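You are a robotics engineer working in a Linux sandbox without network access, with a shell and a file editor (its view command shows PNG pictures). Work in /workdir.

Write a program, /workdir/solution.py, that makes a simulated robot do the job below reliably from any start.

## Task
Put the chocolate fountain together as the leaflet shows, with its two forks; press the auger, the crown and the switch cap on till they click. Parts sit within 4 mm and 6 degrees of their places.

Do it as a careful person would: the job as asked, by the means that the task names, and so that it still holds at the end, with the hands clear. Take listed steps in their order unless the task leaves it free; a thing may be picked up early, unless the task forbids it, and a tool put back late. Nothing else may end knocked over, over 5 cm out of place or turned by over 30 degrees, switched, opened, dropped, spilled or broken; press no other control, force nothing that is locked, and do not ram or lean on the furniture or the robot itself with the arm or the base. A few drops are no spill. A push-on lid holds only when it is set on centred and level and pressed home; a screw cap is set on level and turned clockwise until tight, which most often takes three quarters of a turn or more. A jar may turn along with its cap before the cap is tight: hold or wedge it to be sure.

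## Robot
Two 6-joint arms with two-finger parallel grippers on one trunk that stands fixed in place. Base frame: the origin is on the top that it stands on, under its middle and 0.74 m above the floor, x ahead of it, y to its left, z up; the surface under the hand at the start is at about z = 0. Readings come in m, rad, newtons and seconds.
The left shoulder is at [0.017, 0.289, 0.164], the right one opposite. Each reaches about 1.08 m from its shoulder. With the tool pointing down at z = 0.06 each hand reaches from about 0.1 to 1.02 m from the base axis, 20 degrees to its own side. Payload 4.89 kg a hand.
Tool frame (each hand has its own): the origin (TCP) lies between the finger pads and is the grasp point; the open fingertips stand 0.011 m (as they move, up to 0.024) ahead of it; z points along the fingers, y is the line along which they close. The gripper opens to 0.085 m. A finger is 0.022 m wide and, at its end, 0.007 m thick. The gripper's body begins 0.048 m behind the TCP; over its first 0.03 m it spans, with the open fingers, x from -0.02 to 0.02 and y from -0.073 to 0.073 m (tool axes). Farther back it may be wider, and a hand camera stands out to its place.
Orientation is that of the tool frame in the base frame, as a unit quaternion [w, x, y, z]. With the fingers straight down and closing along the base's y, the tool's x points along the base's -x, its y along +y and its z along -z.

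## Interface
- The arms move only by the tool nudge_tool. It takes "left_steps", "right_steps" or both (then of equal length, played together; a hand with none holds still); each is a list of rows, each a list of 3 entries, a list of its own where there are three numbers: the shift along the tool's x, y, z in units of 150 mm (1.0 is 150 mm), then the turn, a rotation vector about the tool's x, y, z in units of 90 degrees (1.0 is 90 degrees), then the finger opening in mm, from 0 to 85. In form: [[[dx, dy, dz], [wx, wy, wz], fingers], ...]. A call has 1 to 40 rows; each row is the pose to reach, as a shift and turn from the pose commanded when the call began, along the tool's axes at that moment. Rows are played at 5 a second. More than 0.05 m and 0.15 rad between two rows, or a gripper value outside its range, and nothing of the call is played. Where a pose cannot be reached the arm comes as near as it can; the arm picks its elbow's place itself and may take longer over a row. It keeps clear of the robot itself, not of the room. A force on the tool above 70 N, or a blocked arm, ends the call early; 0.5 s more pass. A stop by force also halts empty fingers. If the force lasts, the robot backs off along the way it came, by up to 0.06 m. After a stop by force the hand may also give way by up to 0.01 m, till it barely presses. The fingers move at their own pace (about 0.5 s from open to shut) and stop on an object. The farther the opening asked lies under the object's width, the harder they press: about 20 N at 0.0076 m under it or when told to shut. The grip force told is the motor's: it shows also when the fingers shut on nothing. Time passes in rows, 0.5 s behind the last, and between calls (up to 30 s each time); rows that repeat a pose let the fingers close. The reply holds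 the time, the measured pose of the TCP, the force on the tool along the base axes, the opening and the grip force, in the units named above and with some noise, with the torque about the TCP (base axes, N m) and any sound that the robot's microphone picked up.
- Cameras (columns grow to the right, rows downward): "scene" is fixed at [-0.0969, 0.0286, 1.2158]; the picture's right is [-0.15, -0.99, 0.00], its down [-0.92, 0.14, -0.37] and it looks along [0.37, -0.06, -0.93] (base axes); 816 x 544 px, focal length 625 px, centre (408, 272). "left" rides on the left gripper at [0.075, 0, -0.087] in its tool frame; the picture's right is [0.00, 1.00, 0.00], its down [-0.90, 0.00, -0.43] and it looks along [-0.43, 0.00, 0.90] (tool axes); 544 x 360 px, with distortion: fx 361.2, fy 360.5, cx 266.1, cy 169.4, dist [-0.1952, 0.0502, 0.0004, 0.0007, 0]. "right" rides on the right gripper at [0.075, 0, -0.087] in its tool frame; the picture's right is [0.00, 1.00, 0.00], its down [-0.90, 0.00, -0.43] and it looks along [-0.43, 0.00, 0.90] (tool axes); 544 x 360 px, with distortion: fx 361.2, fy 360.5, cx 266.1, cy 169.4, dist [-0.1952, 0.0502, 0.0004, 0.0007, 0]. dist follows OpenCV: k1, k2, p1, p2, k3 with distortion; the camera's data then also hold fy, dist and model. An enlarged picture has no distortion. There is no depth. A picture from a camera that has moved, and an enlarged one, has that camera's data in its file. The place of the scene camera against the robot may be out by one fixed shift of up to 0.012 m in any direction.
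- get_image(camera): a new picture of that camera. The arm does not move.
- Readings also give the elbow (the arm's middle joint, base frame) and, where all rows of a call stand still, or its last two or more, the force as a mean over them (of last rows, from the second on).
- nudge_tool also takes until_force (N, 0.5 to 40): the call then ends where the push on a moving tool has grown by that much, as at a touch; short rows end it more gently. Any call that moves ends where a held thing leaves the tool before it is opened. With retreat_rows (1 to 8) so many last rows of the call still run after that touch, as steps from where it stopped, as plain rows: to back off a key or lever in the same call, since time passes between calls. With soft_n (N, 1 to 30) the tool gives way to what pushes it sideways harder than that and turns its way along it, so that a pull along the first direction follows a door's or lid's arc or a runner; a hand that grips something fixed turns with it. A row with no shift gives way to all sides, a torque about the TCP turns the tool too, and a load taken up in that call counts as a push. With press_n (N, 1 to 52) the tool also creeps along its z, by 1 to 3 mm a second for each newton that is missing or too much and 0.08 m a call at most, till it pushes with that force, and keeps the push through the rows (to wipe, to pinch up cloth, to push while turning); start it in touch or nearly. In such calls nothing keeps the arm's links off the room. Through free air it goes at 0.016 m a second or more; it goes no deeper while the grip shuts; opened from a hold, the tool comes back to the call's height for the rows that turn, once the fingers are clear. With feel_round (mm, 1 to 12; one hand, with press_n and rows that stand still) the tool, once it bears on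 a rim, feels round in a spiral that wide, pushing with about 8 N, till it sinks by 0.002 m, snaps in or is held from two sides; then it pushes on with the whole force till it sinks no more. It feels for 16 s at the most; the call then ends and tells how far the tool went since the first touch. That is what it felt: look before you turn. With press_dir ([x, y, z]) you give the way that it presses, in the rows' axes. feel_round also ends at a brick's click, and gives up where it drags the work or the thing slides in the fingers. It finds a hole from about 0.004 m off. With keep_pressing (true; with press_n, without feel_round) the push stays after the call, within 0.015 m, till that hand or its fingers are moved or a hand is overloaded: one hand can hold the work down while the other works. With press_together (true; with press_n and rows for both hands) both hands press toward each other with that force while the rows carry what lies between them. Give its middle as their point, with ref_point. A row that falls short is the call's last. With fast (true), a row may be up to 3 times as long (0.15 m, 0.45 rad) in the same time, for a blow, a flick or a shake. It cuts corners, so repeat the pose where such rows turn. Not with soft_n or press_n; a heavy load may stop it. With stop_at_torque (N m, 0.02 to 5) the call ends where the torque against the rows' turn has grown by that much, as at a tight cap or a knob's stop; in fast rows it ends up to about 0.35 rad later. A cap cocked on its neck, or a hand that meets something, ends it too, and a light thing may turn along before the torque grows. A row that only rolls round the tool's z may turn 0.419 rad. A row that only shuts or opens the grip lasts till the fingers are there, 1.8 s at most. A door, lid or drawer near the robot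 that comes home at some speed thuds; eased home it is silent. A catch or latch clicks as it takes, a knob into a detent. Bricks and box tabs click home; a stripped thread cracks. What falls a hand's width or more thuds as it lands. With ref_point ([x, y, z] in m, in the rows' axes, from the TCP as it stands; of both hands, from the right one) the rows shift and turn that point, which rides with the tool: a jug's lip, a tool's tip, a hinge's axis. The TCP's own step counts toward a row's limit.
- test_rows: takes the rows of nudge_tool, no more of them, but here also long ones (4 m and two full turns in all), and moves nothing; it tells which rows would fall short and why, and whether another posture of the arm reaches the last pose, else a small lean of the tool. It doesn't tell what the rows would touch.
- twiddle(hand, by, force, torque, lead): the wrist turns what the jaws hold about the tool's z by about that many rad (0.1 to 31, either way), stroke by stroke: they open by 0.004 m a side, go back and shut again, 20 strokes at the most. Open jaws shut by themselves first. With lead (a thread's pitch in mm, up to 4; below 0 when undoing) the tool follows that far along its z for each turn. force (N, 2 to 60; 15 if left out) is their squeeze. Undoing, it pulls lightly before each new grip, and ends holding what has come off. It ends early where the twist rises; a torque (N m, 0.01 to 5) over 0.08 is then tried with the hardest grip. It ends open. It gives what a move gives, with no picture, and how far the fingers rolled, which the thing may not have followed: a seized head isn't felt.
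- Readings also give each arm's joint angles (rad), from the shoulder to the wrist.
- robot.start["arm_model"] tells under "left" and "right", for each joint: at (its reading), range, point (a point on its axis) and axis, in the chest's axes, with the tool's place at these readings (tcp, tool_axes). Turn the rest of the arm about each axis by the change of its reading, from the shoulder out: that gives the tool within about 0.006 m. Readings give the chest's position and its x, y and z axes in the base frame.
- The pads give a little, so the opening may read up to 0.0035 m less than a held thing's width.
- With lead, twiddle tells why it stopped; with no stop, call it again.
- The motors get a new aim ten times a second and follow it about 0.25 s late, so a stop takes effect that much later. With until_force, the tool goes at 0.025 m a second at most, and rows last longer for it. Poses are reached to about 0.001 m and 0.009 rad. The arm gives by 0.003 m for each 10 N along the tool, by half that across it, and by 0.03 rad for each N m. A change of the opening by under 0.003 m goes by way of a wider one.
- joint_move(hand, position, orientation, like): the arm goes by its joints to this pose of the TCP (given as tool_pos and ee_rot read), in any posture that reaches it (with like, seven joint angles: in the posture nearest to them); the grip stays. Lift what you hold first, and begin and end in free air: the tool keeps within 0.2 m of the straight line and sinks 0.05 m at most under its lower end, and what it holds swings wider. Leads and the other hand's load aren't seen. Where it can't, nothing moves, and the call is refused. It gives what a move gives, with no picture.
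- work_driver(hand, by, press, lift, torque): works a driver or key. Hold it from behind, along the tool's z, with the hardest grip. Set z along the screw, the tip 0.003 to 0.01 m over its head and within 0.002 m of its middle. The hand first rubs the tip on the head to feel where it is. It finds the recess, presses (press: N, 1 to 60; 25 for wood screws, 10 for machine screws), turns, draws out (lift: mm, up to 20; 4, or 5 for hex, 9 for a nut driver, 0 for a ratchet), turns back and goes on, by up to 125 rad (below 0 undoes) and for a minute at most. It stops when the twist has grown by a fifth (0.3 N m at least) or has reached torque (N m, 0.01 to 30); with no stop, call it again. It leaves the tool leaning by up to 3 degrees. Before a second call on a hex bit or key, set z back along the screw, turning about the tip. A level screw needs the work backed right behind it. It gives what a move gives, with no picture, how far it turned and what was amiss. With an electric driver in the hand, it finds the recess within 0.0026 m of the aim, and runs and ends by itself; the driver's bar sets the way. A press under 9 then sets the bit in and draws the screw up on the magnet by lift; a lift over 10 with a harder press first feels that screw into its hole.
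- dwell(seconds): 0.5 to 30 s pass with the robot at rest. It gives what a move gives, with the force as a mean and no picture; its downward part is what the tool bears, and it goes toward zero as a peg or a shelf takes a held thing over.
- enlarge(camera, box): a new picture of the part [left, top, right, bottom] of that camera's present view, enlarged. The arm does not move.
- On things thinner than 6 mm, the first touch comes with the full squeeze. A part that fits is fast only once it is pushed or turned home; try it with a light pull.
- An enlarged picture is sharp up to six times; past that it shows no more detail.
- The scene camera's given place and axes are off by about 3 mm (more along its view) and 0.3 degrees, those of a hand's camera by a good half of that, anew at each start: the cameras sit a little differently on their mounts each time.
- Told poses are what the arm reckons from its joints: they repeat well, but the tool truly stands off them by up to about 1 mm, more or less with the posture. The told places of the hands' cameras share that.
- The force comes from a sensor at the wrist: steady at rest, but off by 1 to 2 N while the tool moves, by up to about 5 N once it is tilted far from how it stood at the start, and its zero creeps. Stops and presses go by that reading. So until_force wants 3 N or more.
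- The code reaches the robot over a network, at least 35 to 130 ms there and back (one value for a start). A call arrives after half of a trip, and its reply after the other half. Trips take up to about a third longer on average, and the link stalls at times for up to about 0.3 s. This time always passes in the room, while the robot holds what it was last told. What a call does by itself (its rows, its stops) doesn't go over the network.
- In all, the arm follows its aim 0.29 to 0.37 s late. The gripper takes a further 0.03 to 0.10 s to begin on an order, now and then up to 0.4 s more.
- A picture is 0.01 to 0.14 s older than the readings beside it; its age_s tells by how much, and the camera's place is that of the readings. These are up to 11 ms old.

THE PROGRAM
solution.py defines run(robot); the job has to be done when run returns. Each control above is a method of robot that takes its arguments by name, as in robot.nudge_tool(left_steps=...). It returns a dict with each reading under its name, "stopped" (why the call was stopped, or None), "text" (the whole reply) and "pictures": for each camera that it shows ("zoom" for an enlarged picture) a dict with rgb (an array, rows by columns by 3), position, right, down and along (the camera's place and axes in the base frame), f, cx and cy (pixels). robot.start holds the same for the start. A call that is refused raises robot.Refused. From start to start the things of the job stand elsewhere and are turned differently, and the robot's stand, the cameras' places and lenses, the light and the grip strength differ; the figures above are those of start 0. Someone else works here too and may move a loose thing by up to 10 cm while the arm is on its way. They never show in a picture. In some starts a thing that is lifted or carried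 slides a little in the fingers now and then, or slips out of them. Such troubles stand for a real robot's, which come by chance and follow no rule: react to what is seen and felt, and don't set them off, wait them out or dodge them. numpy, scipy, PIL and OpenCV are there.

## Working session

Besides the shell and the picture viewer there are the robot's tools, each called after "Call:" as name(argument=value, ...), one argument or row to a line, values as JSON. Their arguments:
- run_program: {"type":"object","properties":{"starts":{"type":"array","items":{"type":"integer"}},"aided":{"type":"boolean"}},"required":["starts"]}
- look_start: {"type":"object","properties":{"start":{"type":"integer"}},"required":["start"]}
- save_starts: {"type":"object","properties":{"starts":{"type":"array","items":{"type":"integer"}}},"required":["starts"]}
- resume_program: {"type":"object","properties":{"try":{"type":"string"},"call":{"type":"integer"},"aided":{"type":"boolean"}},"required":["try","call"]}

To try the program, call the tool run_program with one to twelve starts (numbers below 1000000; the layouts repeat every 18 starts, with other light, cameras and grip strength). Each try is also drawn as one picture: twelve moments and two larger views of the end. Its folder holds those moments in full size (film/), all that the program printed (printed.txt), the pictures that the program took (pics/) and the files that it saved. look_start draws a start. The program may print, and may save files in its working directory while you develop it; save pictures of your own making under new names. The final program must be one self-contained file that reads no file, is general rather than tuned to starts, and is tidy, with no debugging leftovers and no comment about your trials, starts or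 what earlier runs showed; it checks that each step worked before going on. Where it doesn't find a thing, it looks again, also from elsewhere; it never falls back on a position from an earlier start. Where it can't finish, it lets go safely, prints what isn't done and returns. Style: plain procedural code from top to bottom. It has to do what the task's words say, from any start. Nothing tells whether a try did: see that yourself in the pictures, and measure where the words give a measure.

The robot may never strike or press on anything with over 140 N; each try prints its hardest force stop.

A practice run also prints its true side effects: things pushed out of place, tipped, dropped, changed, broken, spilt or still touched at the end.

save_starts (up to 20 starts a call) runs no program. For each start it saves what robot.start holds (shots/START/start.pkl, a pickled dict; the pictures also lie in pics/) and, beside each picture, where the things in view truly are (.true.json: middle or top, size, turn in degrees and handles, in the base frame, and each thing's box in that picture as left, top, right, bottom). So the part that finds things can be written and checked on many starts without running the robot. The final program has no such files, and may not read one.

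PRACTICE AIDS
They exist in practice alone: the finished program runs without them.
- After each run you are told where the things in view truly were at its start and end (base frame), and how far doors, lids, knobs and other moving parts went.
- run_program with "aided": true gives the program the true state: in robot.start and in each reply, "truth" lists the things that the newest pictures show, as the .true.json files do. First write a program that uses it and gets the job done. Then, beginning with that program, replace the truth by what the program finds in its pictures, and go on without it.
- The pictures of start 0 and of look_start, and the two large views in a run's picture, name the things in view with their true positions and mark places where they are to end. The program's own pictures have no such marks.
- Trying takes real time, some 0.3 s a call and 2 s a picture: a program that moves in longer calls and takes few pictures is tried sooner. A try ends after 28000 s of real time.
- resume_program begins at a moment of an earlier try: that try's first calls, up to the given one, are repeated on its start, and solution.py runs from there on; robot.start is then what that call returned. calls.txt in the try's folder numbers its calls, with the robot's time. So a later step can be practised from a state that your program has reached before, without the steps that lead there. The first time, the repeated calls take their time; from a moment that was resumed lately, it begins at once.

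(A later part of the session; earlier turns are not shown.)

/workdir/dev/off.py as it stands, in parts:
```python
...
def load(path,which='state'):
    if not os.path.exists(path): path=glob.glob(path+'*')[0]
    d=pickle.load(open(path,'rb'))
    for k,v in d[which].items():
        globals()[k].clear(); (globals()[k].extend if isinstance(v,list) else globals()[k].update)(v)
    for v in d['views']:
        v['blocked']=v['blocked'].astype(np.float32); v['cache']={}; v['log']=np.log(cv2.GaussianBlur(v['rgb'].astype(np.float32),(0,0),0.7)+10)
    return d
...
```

Call:
run_program(
  starts=[191,198,199,200,201,202,204,205,206,207,208,209],
)

```text
start 191: the program ran to its end; ended at 625 s after 335 calls; force stops 0; side effects: none; picture: runs/035_start191/film.png
truly, at the start (base frame, m): fountain basin middle [0.226, 0.265, 0.032], turned -64.0 degrees; fountain tower middle [0.451, 0.286, 0.08], turned 28.0 degrees; large tier middle [0.168, -0.107, 0.027], turned -93.0 degrees; middle tier middle [0.446, 0.177, 0.031], turned 10.0 degrees; small tier middle [0.522, -0.427, 0.025], turned 121.0 degrees; dipping fork middle [0.379, -0.33, 0.075], turned -90.0 degrees; dipping fork middle [0.429, -0.39, 0.075], turned -90.0 degrees; auger middle [0.468, -0.305, 0.078], turned -90.0 degrees; fountain crown middle [0.482, -0.082, 0.027], turned -23.0 degrees; switch cap middle [0.507, 0.032, 0.024], turned -165.0 degrees; fountain leaflet middle [0.636, -0.074, 0.133], turned -90.0 degrees; fountain base middle [0.333, -0.06, 0.056], turned -90.0 degrees; walnut board middle [0.353, -0.06, 0.033], turned -90.0 degrees
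truly, at the end (base frame, m): fountain basin middle [0.334, -0.06, 0.09], turned -63.0 degrees; fountain tower middle [0.333, -0.06, 0.142], turned 28.0 degrees; large tier middle [0.333, -0.06, 0.123], turned -93.0 degrees; middle tier middle [0.334, -0.06, 0.153], turned 10.0 degrees; small tier middle [0.334, -0.06, 0.181], turned 171.0 degrees; dipping fork middle [0.309, -0.167, 0.089], turned -88.0 degrees; dipping fork middle [0.357, -0.168, 0.089], turned -90.0 degrees; auger middle [0.333, -0.06, 0.148], turned -50.0 degrees; fountain crown middle [0.333, -0.06, 0.211], turned -24.0 degrees
The fountain is put together.

start 198: the program ran to its end; ended at 725 s after 380 calls; force stops 0; side effects: none; picture: runs/035_start198/film.png
truly, at the start (base frame, m): fountain basin middle [0.246, 0.383, 0.032], turned 72.0 degrees; fountain tower middle [0.451, 0.316, 0.08], turned -111.0 degrees; large tier middle [0.138, -0.181, 0.03], turned -101.0 degrees; middle tier middle [0.419, 0.172, 0.031], turned -87.0 degrees; small tier middle [0.304, -0.35, 0.026], turned 58.0 degrees; dipping fork middle [0.329, -0.23, 0.075], turned -90.0 degrees; dipping fork middle [0.379, -0.29, 0.075], turned -90.0 degrees; auger middle [0.418, -0.205, 0.078], turned -90.0 degrees; fountain crown middle [0.15, 0.016, 0.027], turned -169.0 degrees; switch cap middle [0.307, -0.176, 0.024], turned -10.0 degrees; fountain leaflet middle [0.597, 0.048, 0.133], turned -89.0 degrees; fountain base middle [0.283, 0.04, 0.056], turned -90.0 degrees; walnut board middle [0.303, 0.04, 0.033], turned -90.0 degrees
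truly, at the end (base frame, m): fountain basin middle [0.283, 0.041, 0.09], turned 131.0 degrees; large tier middle [0.283, 0.041, 0.123], turned -100.0 degrees; middle tier middle [0.283, 0.04, 0.153], turned -88.0 degrees; small tier middle [0.283, 0.041, 0.181], turned 59.0 degrees; dipping fork middle [0.26, -0.068, 0.089], turned -93.0 degrees; dipping fork middle [0.306, -0.068, 0.089], turned -90.0 degrees; fountain crown middle [0.283, 0.04, 0.211], turned -79.0 degrees; switch cap middle [0.283, 0.146, 0.04], turned -10.0 degrees
The green fork has slipped out of the left hand.
The green fork is not where it was expected; looking for it.
The fountain is put together.

start 199: the program ran to its end; ended at 673 s after 369 calls; force stops 0; side effects: none; picture: runs/035_start199/film.png
truly, at the start (base frame, m): fountain basin middle [0.239, 0.285, 0.032], turned 175.0 degrees; fountain tower middle [0.458, 0.287, 0.08], turned -80.0 degrees; large tier middle [0.263, -0.255, 0.031], turned 33.0 degrees; middle tier middle [0.47, 0.174, 0.031], turned 90.0 degrees; small tier middle [0.557, -0.249, 0.016], turned 43.0 degrees; dipping fork middle [0.379, -0.23, 0.075], turned -90.0 degrees; dipping fork middle [0.429, -0.29, 0.075], turned -90.0 degrees; auger middle [0.468, -0.205, 0.078], turned -90.0 degrees; fountain crown middle [0.491, 0.015, 0.027], turned -14.0 degrees; switch cap middle [0.369, -0.129, 0.024], turned -141.0 degrees; fountain leaflet middle [0.641, 0.035, 0.133], turned -88.0 degrees; fountain base middle [0.333, 0.04, 0.056], turned -90.0 degrees; walnut board middle [0.353, 0.04, 0.033], turned -90.0 degrees
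truly, at the end (base frame, m): fountain basin middle [0.334, 0.04, 0.09], turned 175.0 degrees; fountain tower middle [0.333, 0.039, 0.142], turned -80.0 degrees; large tier middle [0.333, 0.039, 0.123], turned -47.0 degrees; middle tier middle [0.333, 0.04, 0.153], turned 91.0 degrees; small tier middle [0.334, 0.039, 0.181], turned 94.0 degrees; dipping fork middle [0.309, -0.069, 0.089], turned -90.0 degrees; dipping fork middle [0.359, -0.068, 0.089], turned -90.0 degrees; auger middle [0.333, 0.04, 0.148], turned -90.0 degrees; fountain crown middle [0.333, 0.039, 0.211], turned -15.0 degrees; switch cap middle [0.333, 0.146, 0.04], turned -141.0 degrees
The small tier is not where it was expected; looking for it.
The fountain is put together.

start 200: the program ran to its end; ended at 667 s after 342 calls; force stops 0; side effects: none; picture: runs/035_start200/film.png
truly, at the start (base frame, m): fountain basin middle [0.262, 0.273, 0.032], turned 175.0 degrees; fountain tower middle [0.477, 0.382, 0.08], turned -124.0 degrees; large tier middle [0.231, -0.243, 0.031], turned 171.0 degrees; middle tier middle [0.473, 0.226, 0.031], turned 172.0 degrees; small tier middle [0.443, -0.12, 0.031], turned -90.0 degrees; dipping fork middle [0.379, -0.23, 0.075], turned -90.0 degrees; dipping fork middle [0.429, -0.29, 0.075], turned -90.0 degrees; auger middle [0.468, -0.205, 0.078], turned -90.0 degrees; fountain crown middle [0.179, -0.088, 0.02], turned -108.0 degrees; switch cap middle [0.51, -0.117, 0.024], turned 107.0 degrees; fountain leaflet middle [0.646, 0.028, 0.133], turned -90.0 degrees; fountain base middle [0.333, 0.04, 0.056], turned -90.0 degrees; walnut board middle [0.353, 0.04, 0.033], turned -90.0 degrees
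truly, at the end (base frame, m): fountain basin middle [0.333, 0.04, 0.09], turned 175.0 degrees; fountain tower middle [0.333, 0.04, 0.142], turned -174.0 degrees; large tier middle [0.334, 0.04, 0.123], turned 90.0 degrees; middle tier middle [0.334, 0.04, 0.153], turned 172.0 degrees; small tier middle [0.334, 0.04, 0.181], turned -90.0 degrees; dipping fork middle [0.308, -0.068, 0.089], turned -90.0 degrees; dipping fork middle [0.358, -0.068, 0.089], turned -90.0 degrees; auger middle [0.333, 0.04, 0.148], turned -90.0 degrees; fountain crown middle [0.333, 0.04, 0.211], turned -111.0 degrees
The fountain is put together.

start 201: the program ran to its end; ended at 626 s after 333 calls; force stops 0; side effects: none; picture: runs/035_start201/film.png
truly, at the start (base frame, m): fountain basin middle [0.342, 0.388, 0.032], turned -93.0 degrees; fountain tower middle [0.479, 0.378, 0.08], turned 17.0 degrees; large tier middle [0.259, -0.252, 0.031], turned 98.0 degrees; middle tier middle [0.451, 0.21, 0.031], turned -90.0 degrees; small tier middle [0.514, -0.332, 0.025], turned 174.0 degrees; dipping fork middle [0.379, -0.23, 0.075], turned -90.0 degrees; dipping fork middle [0.429, -0.29, 0.075], turned -90.0 degrees; auger middle [0.468, -0.205, 0.078], turned -90.0 degrees; fountain crown middle [0.483, -0.059, 0.027], turned 165.0 degrees; switch cap middle [0.236, 0.235, 0.024], turned 144.0 degrees; fountain leaflet middle [0.639, 0.12, 0.133], turned -93.0 degrees; fountain base middle [0.333, 0.04, 0.056], turned -90.0 degrees; walnut board middle [0.353, 0.04, 0.033], turned -90.0 degrees
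truly, at the end (base frame, m): fountain basin middle [0.332, 0.04, 0.09], turned -93.0 degrees; fountain tower middle [0.332, 0.04, 0.142], turned -33.0 degrees; large tier middle [0.332, 0.039, 0.123], turned 18.0 degrees; middle tier middle [0.332, 0.04, 0.153], turned -90.0 degrees; small tier middle [0.332, 0.04, 0.181], turned -127.0 degrees; dipping fork middle [0.309, -0.068, 0.089], turned -90.0 degrees; dipping fork middle [0.356, -0.069, 0.089], turned -90.0 degrees; auger middle [0.333, 0.04, 0.148], turned -90.0 degrees; fountain crown middle [0.332, 0.04, 0.211], turned 165.0 degrees; switch cap middle [0.333, 0.146, 0.04], turned 143.0 degrees
The fountain is put together.

start 202: the program ran to its end; ended at 723 s after 370 calls; force stops 0; side effects: none; picture: runs/035_start202/film.png
truly, at the start (base frame, m): fountain basin middle [0.246, 0.367, 0.032], turned 164.0 degrees; fountain tower middle [0.443, 0.581, 0.02], turned 175.0 degrees; large tier middle [0.273, -0.207, 0.031], turned 46.0 degrees; middle tier middle [0.451, 0.26, 0.031], turned -90.0 degrees; small tier middle [0.556, -0.187, 0.016], turned 100.0 degrees; dipping fork middle [0.379, -0.18, 0.075], turned -90.0 degrees; dipping fork middle [0.429, -0.24, 0.075], turned -90.0 degrees; auger middle [0.468, -0.155, 0.078], turned -90.0 degrees; fountain crown middle [0.482, 0.086, 0.027], turned 63.0 degrees; switch cap middle [0.203, 0.067, 0.024], turned 83.0 degrees; fountain leaflet middle [0.637, 0.088, 0.133], turned -89.0 degrees; fountain base middle [0.333, 0.09, 0.056], turned -90.0 degrees; walnut board middle [0.353, 0.09, 0.033], turned -90.0 degrees
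truly, at the end (base frame, m): fountain basin middle [0.333, 0.09, 0.09], turned 164.0 degrees; fountain tower middle [0.333, 0.089, 0.142], turned 17.0 degrees; large tier middle [0.333, 0.089, 0.123], turned 46.0 degrees; middle tier middle [0.333, 0.089, 0.153], turned -91.0 degrees; small tier middle [0.333, 0.089, 0.181], turned 100.0 degrees; dipping fork middle [0.309, -0.019, 0.089], turned -90.0 degrees; dipping fork middle [0.359, -0.018, 0.089], turned -90.0 degrees; auger middle [0.333, 0.09, 0.148], turned -90.0 degrees; fountain crown middle [0.333, 0.089, 0.211], turned 63.0 degrees; switch cap middle [0.333, 0.196, 0.04], turned 83.0 degrees; fountain base middle [0.333, 0.09, 0.056], turned -90.0 degrees
The fountain is put together.

start 204: the program ran to its end; ended at 755 s after 380 calls; force stops 0; side effects: none; picture: runs/035_start204/film.png
truly, at the start (base frame, m): fountain basin middle [0.213, 0.242, 0.032], turned -43.0 degrees; fountain tower middle [0.641, 0.209, 0.02], turned 82.0 degrees; large tier middle [0.22, -0.349, 0.031], turned -29.0 degrees; middle tier middle [0.162, -0.027, 0.025], turned 25.0 degrees; small tier middle [0.488, -0.115, 0.031], turned 178.0 degrees; dipping fork middle [0.379, -0.33, 0.075], turned -90.0 degrees; dipping fork middle [0.429, -0.39, 0.075], turned -90.0 degrees; auger middle [0.468, -0.305, 0.078], turned -90.0 degrees; fountain crown middle [0.55, -0.331, 0.012], turned 100.0 degrees; switch cap middle [0.221, -0.168, 0.024], turned 23.0 degrees; fountain leaflet middle [0.645, -0.07, 0.133], turned -90.0 degrees; fountain base middle [0.333, -0.06, 0.056], turned -90.0 degrees; walnut board middle [0.353, -0.06, 0.033], turned -90.0 degrees
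truly, at the end (base frame, m): fountain basin middle [0.333, -0.06, 0.09], turned -43.0 degrees; fountain tower middle [0.332, -0.06, 0.142], turned 103.0 degrees; large tier middle [0.332, -0.06, 0.123], turned -29.0 degrees; middle tier middle [0.333, -0.06, 0.153], turned 25.0 degrees; small tier middle [0.333, -0.06, 0.181], turned 177.0 degrees; dipping fork middle [0.309, -0.168, 0.089], turned -90.0 degrees; dipping fork middle [0.359, -0.168, 0.089], turned -92.0 degrees; auger middle [0.333, -0.06, 0.148], turned -50.0 degrees; fountain crown middle [0.332, -0.06, 0.211], turned 100.0 degrees; switch cap middle [0.333, 0.046, 0.04], turned 23.0 degrees
The fountain is put together.

start 205: the program ran to its end; ended at 640 s after 338 calls; force stops 0; side effects: none; picture: runs/035_start205/film.png
truly, at the start (base frame, m): fountain basin middle [0.232, 0.316, 0.032], turned 10.0 degrees; fountain tower middle [0.423, 0.34, 0.08], turned -109.0 degrees; large tier middle [0.262, -0.277, 0.031], turned -15.0 degrees; middle tier middle [0.451, 0.21, 0.031], turned -90.0 degrees; small tier middle [0.477, -0.044, 0.031], turned -149.0 degrees; dipping fork middle [0.379, -0.23, 0.075], turned -90.0 degrees; dipping fork middle [0.429, -0.29, 0.075], turned -90.0 degrees; auger middle [0.468, -0.205, 0.078], turned -90.0 degrees; fountain crown middle [0.21, 0.044, 0.027], turned -94.0 degrees; switch cap middle [0.212, -0.019, 0.024], turned -159.0 degrees; fountain leaflet middle [0.64, 0.04, 0.133], turned -90.0 degrees; fountain base middle [0.333, 0.04, 0.056], turned -90.0 degrees; walnut board middle [0.353, 0.04, 0.033], turned -90.0 degrees
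truly, at the end (base frame, m): fountain basin middle [0.333, 0.04, 0.09], turned 10.0 degrees; fountain tower middle [0.333, 0.04, 0.142], turned -113.0 degrees; large tier middle [0.332, 0.039, 0.123], turned -114.0 degrees; middle tier middle [0.333, 0.04, 0.153], turned -90.0 degrees; small tier middle [0.333, 0.04, 0.181], turned -149.0 degrees; dipping fork middle [0.31, -0.068, 0.089], turned -93.0 degrees; dipping fork middle [0.356, -0.067, 0.089], turned -91.0 degrees; auger middle [0.333, 0.04, 0.148], turned -90.0 degrees; fountain crown middle [0.333, 0.04, 0.211], turned -89.0 degrees; switch cap middle [0.333, 0.146, 0.04], turned -158.0 degrees
The fountain is put together.

start 206: the program ran to its end; ended at 687 s after 354 calls; force stops 0; side effects: none; picture: runs/035_start206/film.png
truly, at the start (base frame, m): fountain basin middle [0.263, 0.299, 0.032], turned 160.0 degrees; fountain tower middle [0.418, 0.262, 0.08], turned 144.0 degrees; large tier middle [0.197, -0.281, 0.031], turned -20.0 degrees; middle tier middle [0.544, 0.294, 0.025], turned -130.0 degrees; small tier middle [0.443, -0.17, 0.031], turned -90.0 degrees; dipping fork middle [0.379, -0.28, 0.075], turned -90.0 degrees; dipping fork middle [0.429, -0.34, 0.075], turned -90.0 degrees; auger middle [0.468, -0.255, 0.078], turned -90.0 degrees; fountain crown middle [0.465, 0.016, 0.027], turned -105.0 degrees; switch cap middle [0.173, -0.066, 0.009], turned -137.0 degrees; fountain leaflet middle [0.641, -0.082, 0.133], turned -89.0 degrees; fountain base middle [0.333, -0.01, 0.056], turned -90.0 degrees; walnut board middle [0.353, -0.01, 0.033], turned -90.0 degrees
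truly, at the end (base frame, m): fountain basin middle [0.333, -0.01, 0.09], turned 160.0 degrees; fountain tower middle [0.333, -0.01, 0.142], turned 144.0 degrees; large tier middle [0.333, -0.01, 0.123], turned -21.0 degrees; middle tier middle [0.333, -0.011, 0.153], turned -160.0 degrees; small tier middle [0.334, -0.01, 0.181], turned -90.0 degrees; dipping fork middle [0.308, -0.119, 0.089], turned -91.0 degrees; dipping fork middle [0.359, -0.118, 0.089], turned -90.0 degrees; auger middle [0.333, -0.01, 0.148], turned -90.0 degrees; fountain crown middle [0.333, -0.01, 0.211], turned -104.0 degrees; switch cap middle [0.333, 0.096, 0.04], turned 13.0 degrees
The fountain is put together.

start 207: the program ran to its end; ended at 864 s after 453 calls; force stops 0; side effects: none; picture: runs/035_start207/film.png
truly, at the start (base frame, m): fountain basin middle [0.212, 0.272, 0.032], turned 179.0 degrees; fountain tower middle [0.419, 0.366, 0.08], turned -18.0 degrees; large tier middle [0.331, -0.35, 0.027], turned 81.0 degrees; middle tier middle [0.482, 0.237, 0.031], turned -91.0 degrees; small tier middle [0.471, -0.056, 0.031], turned -30.0 degrees; dipping fork middle [0.379, -0.23, 0.075], turned -90.0 degrees; dipping fork middle [0.429, -0.29, 0.075], turned -90.0 degrees; auger middle [0.468, -0.205, 0.078], turned -90.0 degrees; switch cap middle [0.354, -0.133, 0.024], turned 97.0 degrees; fountain leaflet middle [0.649, 0.059, 0.133], turned -90.0 degrees; fountain base middle [0.333, 0.04, 0.056], turned -90.0 degrees; walnut board middle [0.353, 0.04, 0.033], turned -90.0 degrees
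truly, at the end (base frame, m): fountain basin middle [0.332, 0.04, 0.09], turned 172.0 degrees; fountain tower middle [0.332, 0.04, 0.142], turned -18.0 degrees; large tier middle [0.333, 0.04, 0.123], turned 82.0 degrees; middle tier middle [0.333, 0.04, 0.153], turned -90.0 degrees; small tier middle [0.333, 0.04, 0.181], turned -29.0 degrees; dipping fork middle [0.31, -0.069, 0.089], turned -90.0 degrees; dipping fork middle [0.357, -0.068, 0.089], turned -85.0 degrees; fountain crown middle [0.332, 0.04, 0.211], turned -125.0 degrees; switch cap middle [0.333, 0.146, 0.04], turned 97.0 degrees
The basin has slipped out of the right hand.
The basin is not where it was expected; looking for it.
The basin is not where it was expected; looking for it.
The fountain is put together.

start 208: the program ran to its end; ended at 708 s after 371 calls; force stops 0; side effects: none; picture: runs/035_start208/film.png
truly, at the start (base frame, m): fountain basin middle [0.331, 0.386, 0.032], turned -126.0 degrees; fountain tower middle [0.648, 0.316, 0.02], turned 92.0 degrees; large tier middle [0.236, -0.203, 0.031], turned -34.0 degrees; middle tier middle [0.451, 0.21, 0.031], turned -90.0 degrees; small tier middle [0.503, -0.292, 0.031], turned 106.0 degrees; dipping fork middle [0.379, -0.23, 0.075], turned -90.0 degrees; dipping fork middle [0.429, -0.29, 0.075], turned -90.0 degrees; auger middle [0.468, -0.205, 0.078], turned -90.0 degrees; fountain crown middle [0.468, -0.02, 0.027], turned -90.0 degrees; switch cap middle [0.233, 0.055, 0.024], turned -62.0 degrees; fountain leaflet middle [0.64, 0.024, 0.133], turned -88.0 degrees; fountain base middle [0.333, 0.04, 0.056], turned -90.0 degrees; walnut board middle [0.353, 0.04, 0.033], turned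 -90.0 degrees
truly, at the end (base frame, m): fountain basin middle [0.332, 0.04, 0.09], turned -126.0 degrees; large tier middle [0.333, 0.041, 0.123], turned -114.0 degrees; middle tier middle [0.333, 0.04, 0.153], turned -90.0 degrees; small tier middle [0.333, 0.041, 0.181], turned 105.0 degrees; dipping fork middle [0.31, -0.068, 0.089], turned -90.0 degrees; dipping fork middle [0.358, -0.068, 0.089], turned -90.0 degrees; auger middle [0.333, 0.04, 0.148], turned -91.0 degrees; fountain crown middle [0.332, 0.041, 0.211], turned -89.0 degrees; switch cap middle [0.333, 0.146, 0.04], turned -62.0 degrees
The fountain is put together.

start 209: the program ran to its end; ended at 657 s after 337 calls; force stops 0; side effects: none; picture: runs/035_start209/film.png
truly, at the start (base frame, m): fountain basin middle [0.226, 0.265, 0.032], turned -64.0 degrees; fountain tower middle [0.451, 0.286, 0.08], turned 28.0 degrees; large tier middle [0.168, -0.107, 0.027], turned -93.0 degrees; middle tier middle [0.446, 0.177, 0.031], turned 10.0 degrees; small tier middle [0.522, -0.427, 0.025], turned 121.0 degrees; dipping fork middle [0.379, -0.33, 0.075], turned -90.0 degrees; dipping fork middle [0.429, -0.39, 0.075], turned -90.0 degrees; auger middle [0.468, -0.305, 0.078], turned -90.0 degrees; fountain crown middle [0.482, -0.082, 0.027], turned -23.0 degrees; switch cap middle [0.507, 0.032, 0.024], turned -165.0 degrees; fountain leaflet middle [0.636, -0.074, 0.133], turned -90.0 degrees; fountain base middle [0.333, -0.06, 0.056], turned -90.0 degrees; walnut board middle [0.353, -0.06, 0.033], turned -90.0 degrees
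truly, at the end (base frame, m): fountain basin middle [0.333, -0.06, 0.09], turned -64.0 degrees; fountain tower middle [0.333, -0.061, 0.142], turned 28.0 degrees; large tier middle [0.333, -0.061, 0.123], turned -93.0 degrees; middle tier middle [0.334, -0.061, 0.153], turned 10.0 degrees; small tier middle [0.333, -0.061, 0.181], turned 171.0 degrees; dipping fork middle [0.309, -0.169, 0.089], turned -90.0 degrees; dipping fork middle [0.356, -0.168, 0.089], turned -90.0 degrees; auger middle [0.333, -0.06, 0.148], turned -50.0 degrees; fountain crown middle [0.333, -0.061, 0.211], turned -25.0 degrees
The fountain is put together.
```

```bash
cd /workdir; cat > dev/hidden.py <<'E'
import glob,json,sys,re,numpy as np
from PIL import Image, ImageDraw
# last picture that looks closely at a given place, before the next part goes on
def pick(run,point,count):
    out=[]
    for f in sorted(glob.glob(f'/workdir/runs/{run}/pics/*_zoom.json')):
        c=json.load(open(f)); d=np.array(point)-c['position']; z=d@c['along']
        if z<0.05: continue
        u,v=c['f']*(d@c['right'])/z+c['cx'],c['f']*(d@c['down'])/z+c['cy']
        w,h=Image.open(f[:-5]+'.png').size
        if abs(u-w/2)<0.2*w and abs(v-h/2)<0.3*h and z<0.26: out.append(f[:-5]+'.png')
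    return out[count]
items=eval(sys.argv[1])
W=Image.new('RGB',(544*3,360*((len(items)+2)//3)))
for k,(run,point,count) in enumerate(items):
    f=pick(run,point,count); im=Image.open(f).convert('RGB'); im.thumbnail((544,360)); ImageDraw.Draw(im).text((4,4),run+' '+f[-12:],fill=(255,255,0)); W.paste(im,(544*(k%3),360*(k//3)))
W.save('/workdir/dev/o.png')
E
python3 dev/hidden.py "[('035_start191',(.333,.046,.04),-1),('035_start200',(.333,.146,.04),-1),('035_start209',(.333,.046,.04),-1)]"; cp dev/o.png dev/o1.png
python3 - <<'E'
import glob
from PIL import Image, ImageDraw
W=Image.new('RGB',(544*3,360*2))
W.paste(Image.open('/workdir/dev/o1.png'),(0,0))
W.save('/workdir/dev/o1.png')
E
python3 - <<'E'
import glob
from PIL import Image, ImageDraw
for s in (198,207):
    fs=sorted(glob.glob(f'/workdir/runs/035_start{s}/pics/*.png'))[21:]
    W=Image.new('RGB',(200*10,133*((len(fs)+9)//10)))
    for k,f in enumerate(fs):
        im=Image.open(f).convert('RGB'); im.thumbnail((200,133)); ImageDraw.Draw(im).text((2,2),f.split('/')[-1][:3],fill=(0,255,255)); W.paste(im,(200*(k%10),133*(k//10)))
    W.save(f'/workdir/dev/all{s}.png')
E
```

```text
(no output)
```

View /workdir/dev/o.png

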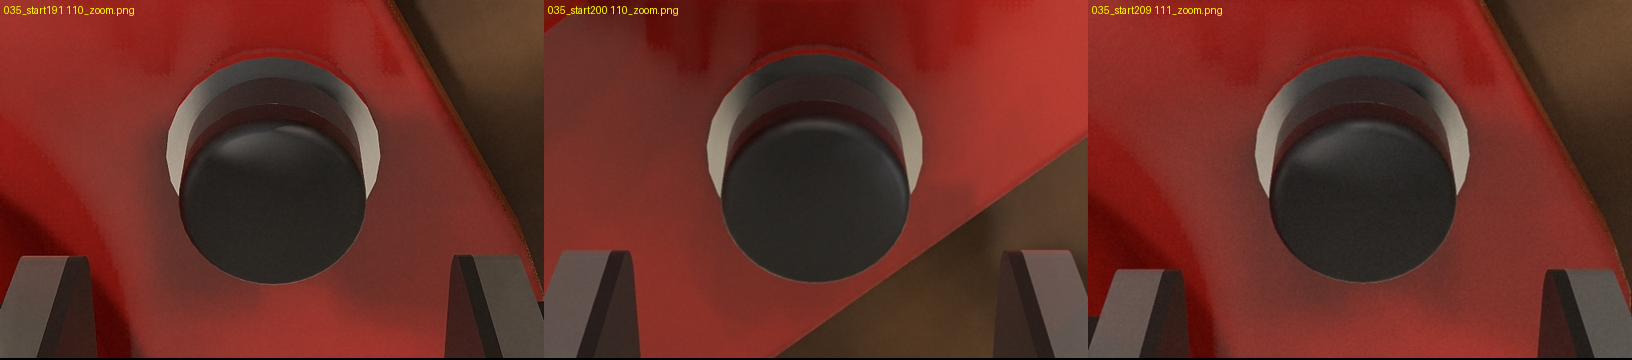

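View /workdir/dev/all198.png

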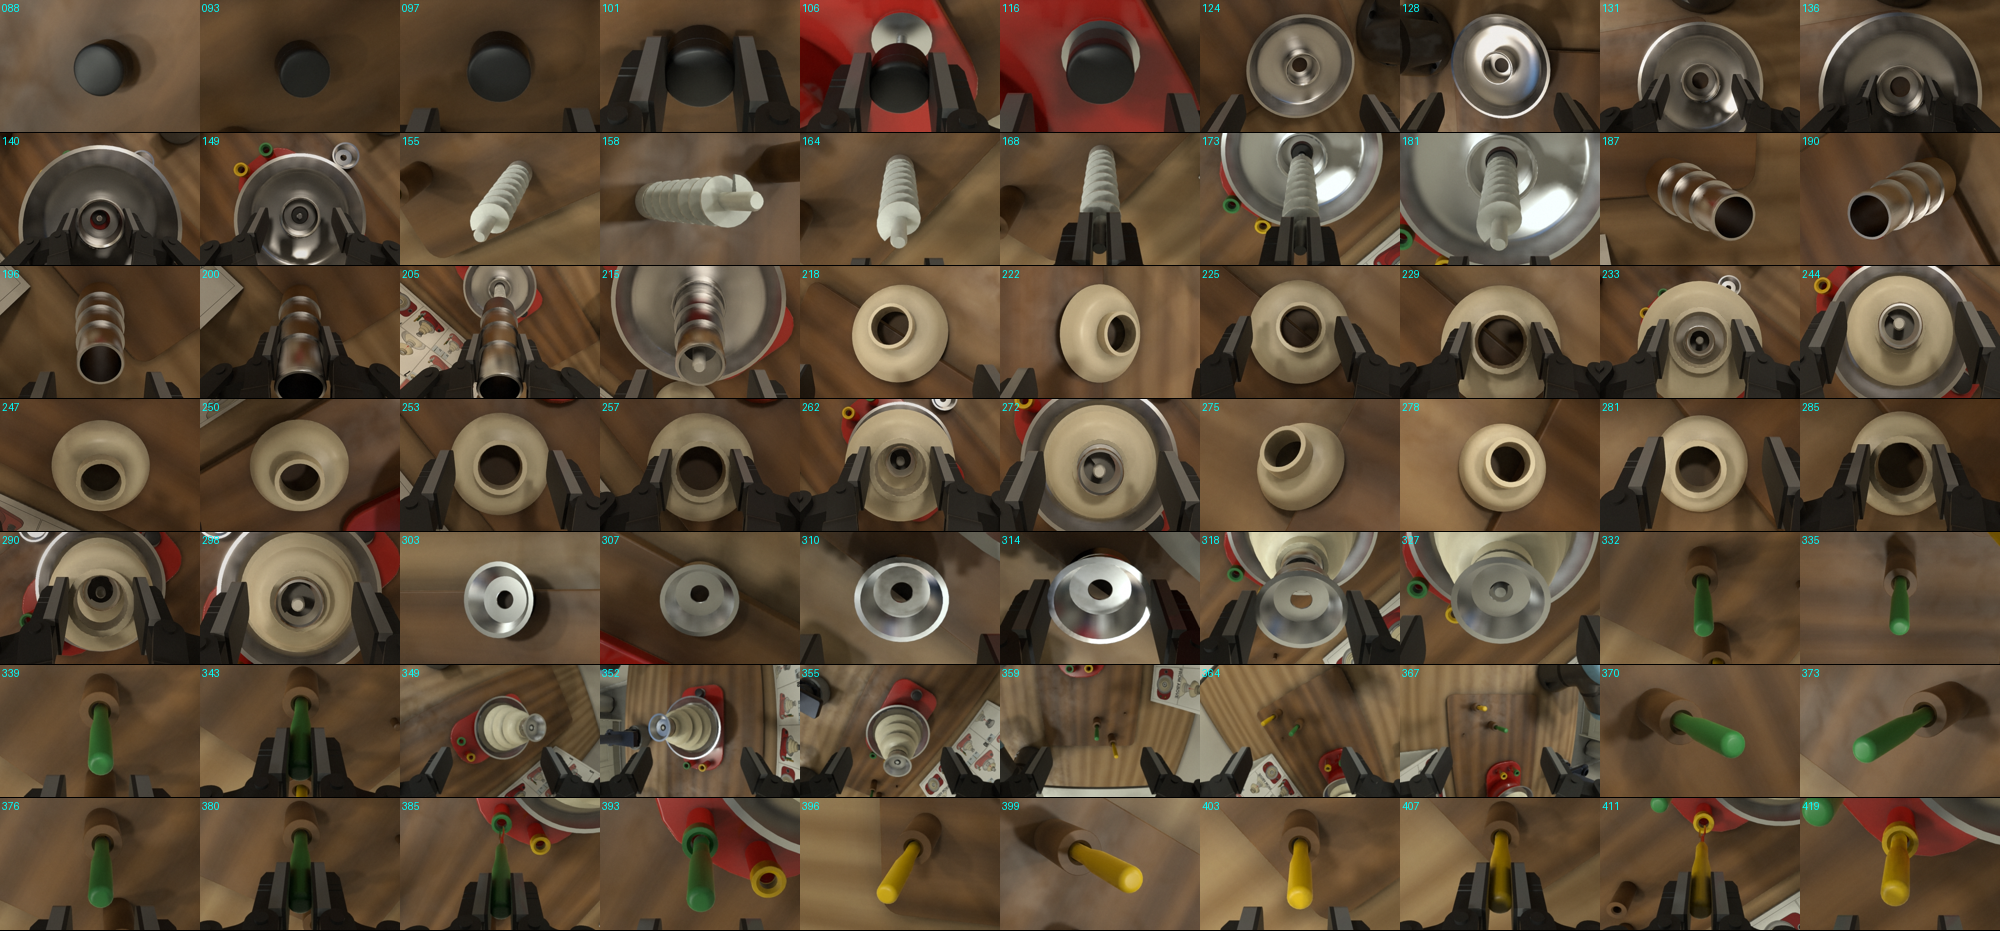

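View /workdir/dev/all207.png

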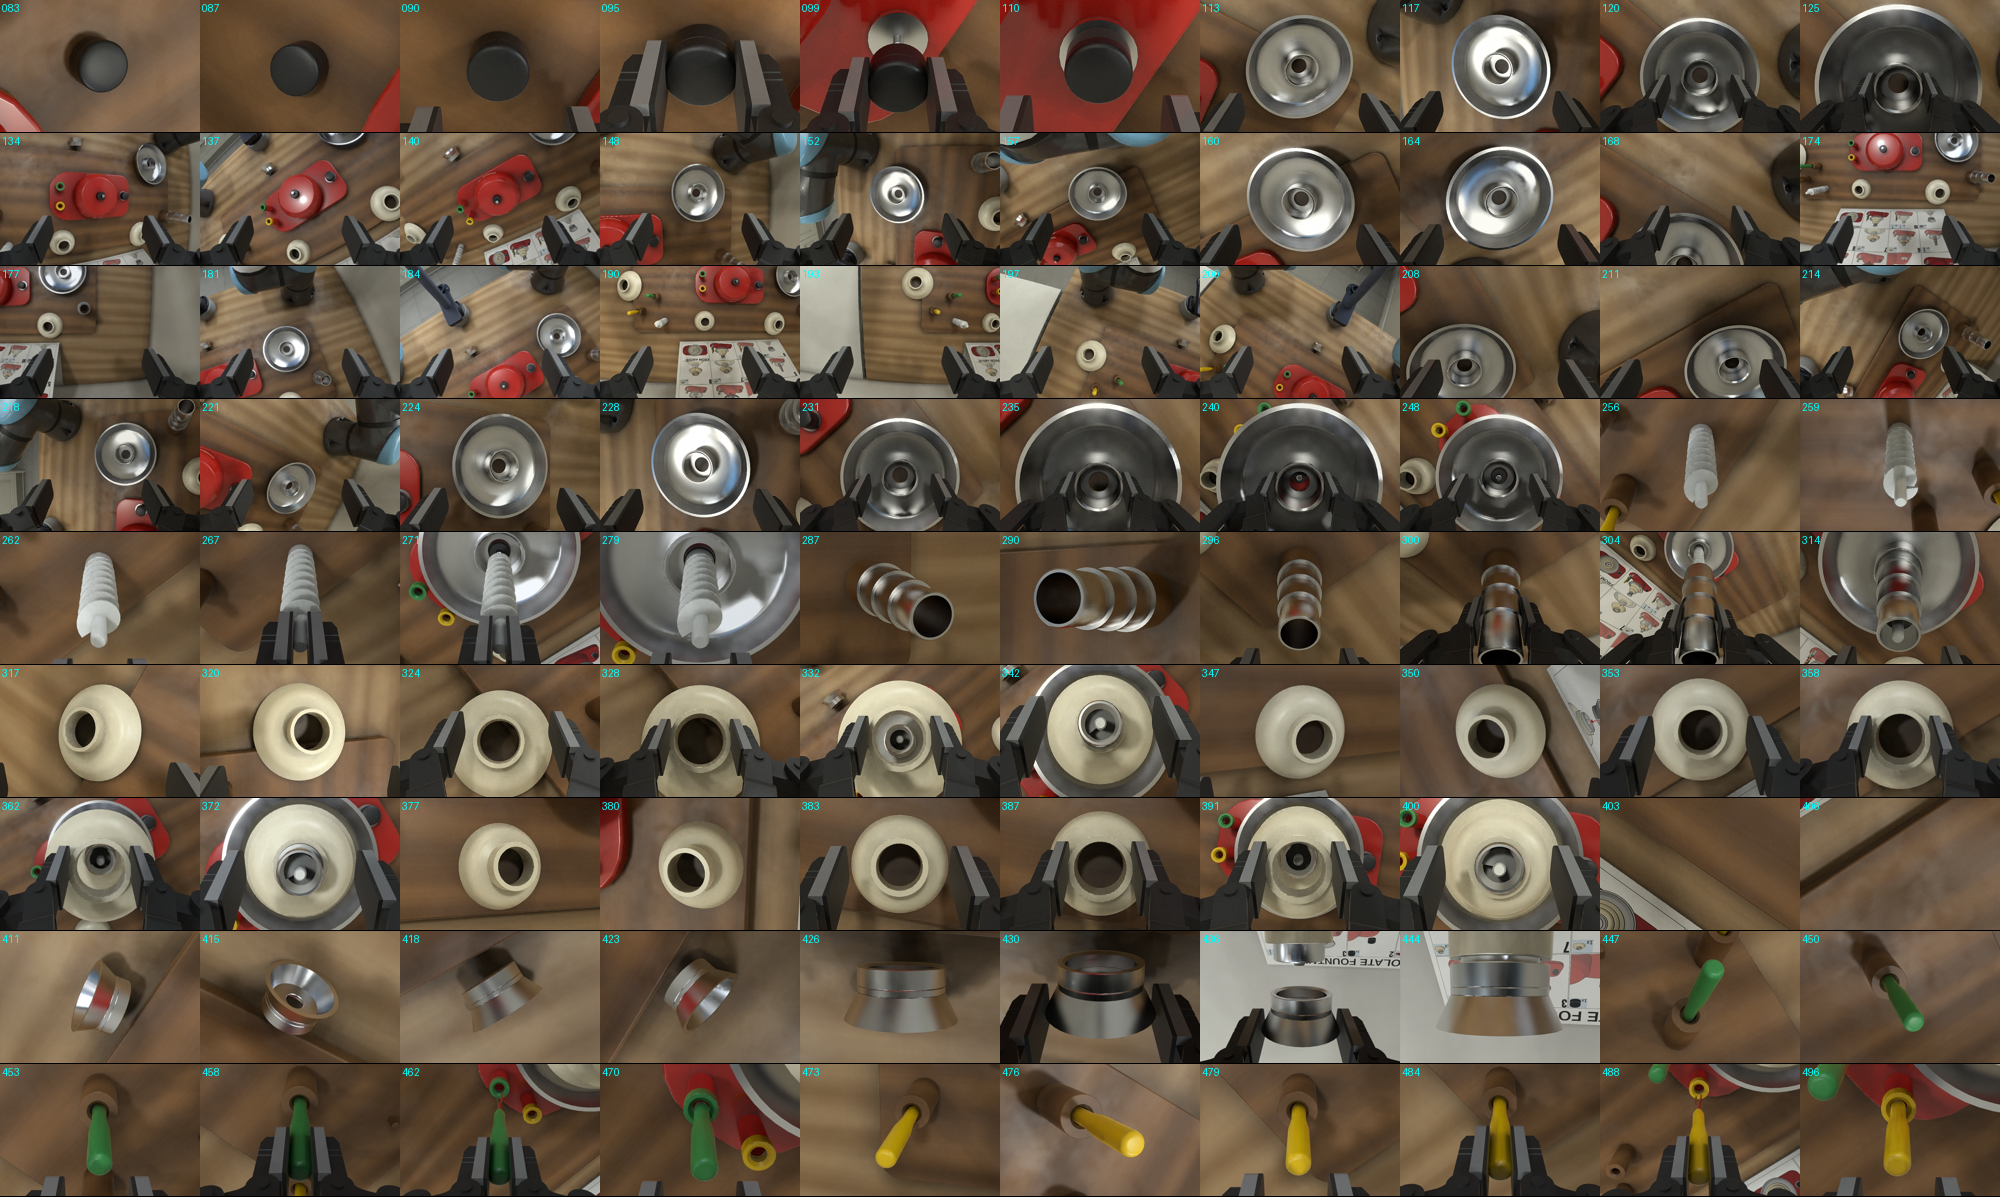

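```bash
cd /workdir; python3 - <<'E'
import glob
from PIL import Image, ImageDraw
fs=[f for f in sorted(glob.glob('/workdir/runs/035_start207/pics/*.png')) if 'zoom' not in f and 'scene' not in f][2:10]
W=Image.new('RGB',(544*4,360*2))
for k,f in enumerate(fs):
    im=Image.open(f).convert('RGB'); ImageDraw.Draw(im).text((2,2),f.split('/')[-1],fill=(0,255,255)); W.paste(im,(544*(k%4),360*(k//4)))
W.save('/workdir/dev/o.png')
E
ls -d runs/*_start21[0-4] runs/*_start21[6-9] runs/*_start22[0-2] 2>&1 | grep -v 'cannot access'; md5sum solution.py
```

```text
80ef1b7a0d9141d84081089698e32607  solution.py
```

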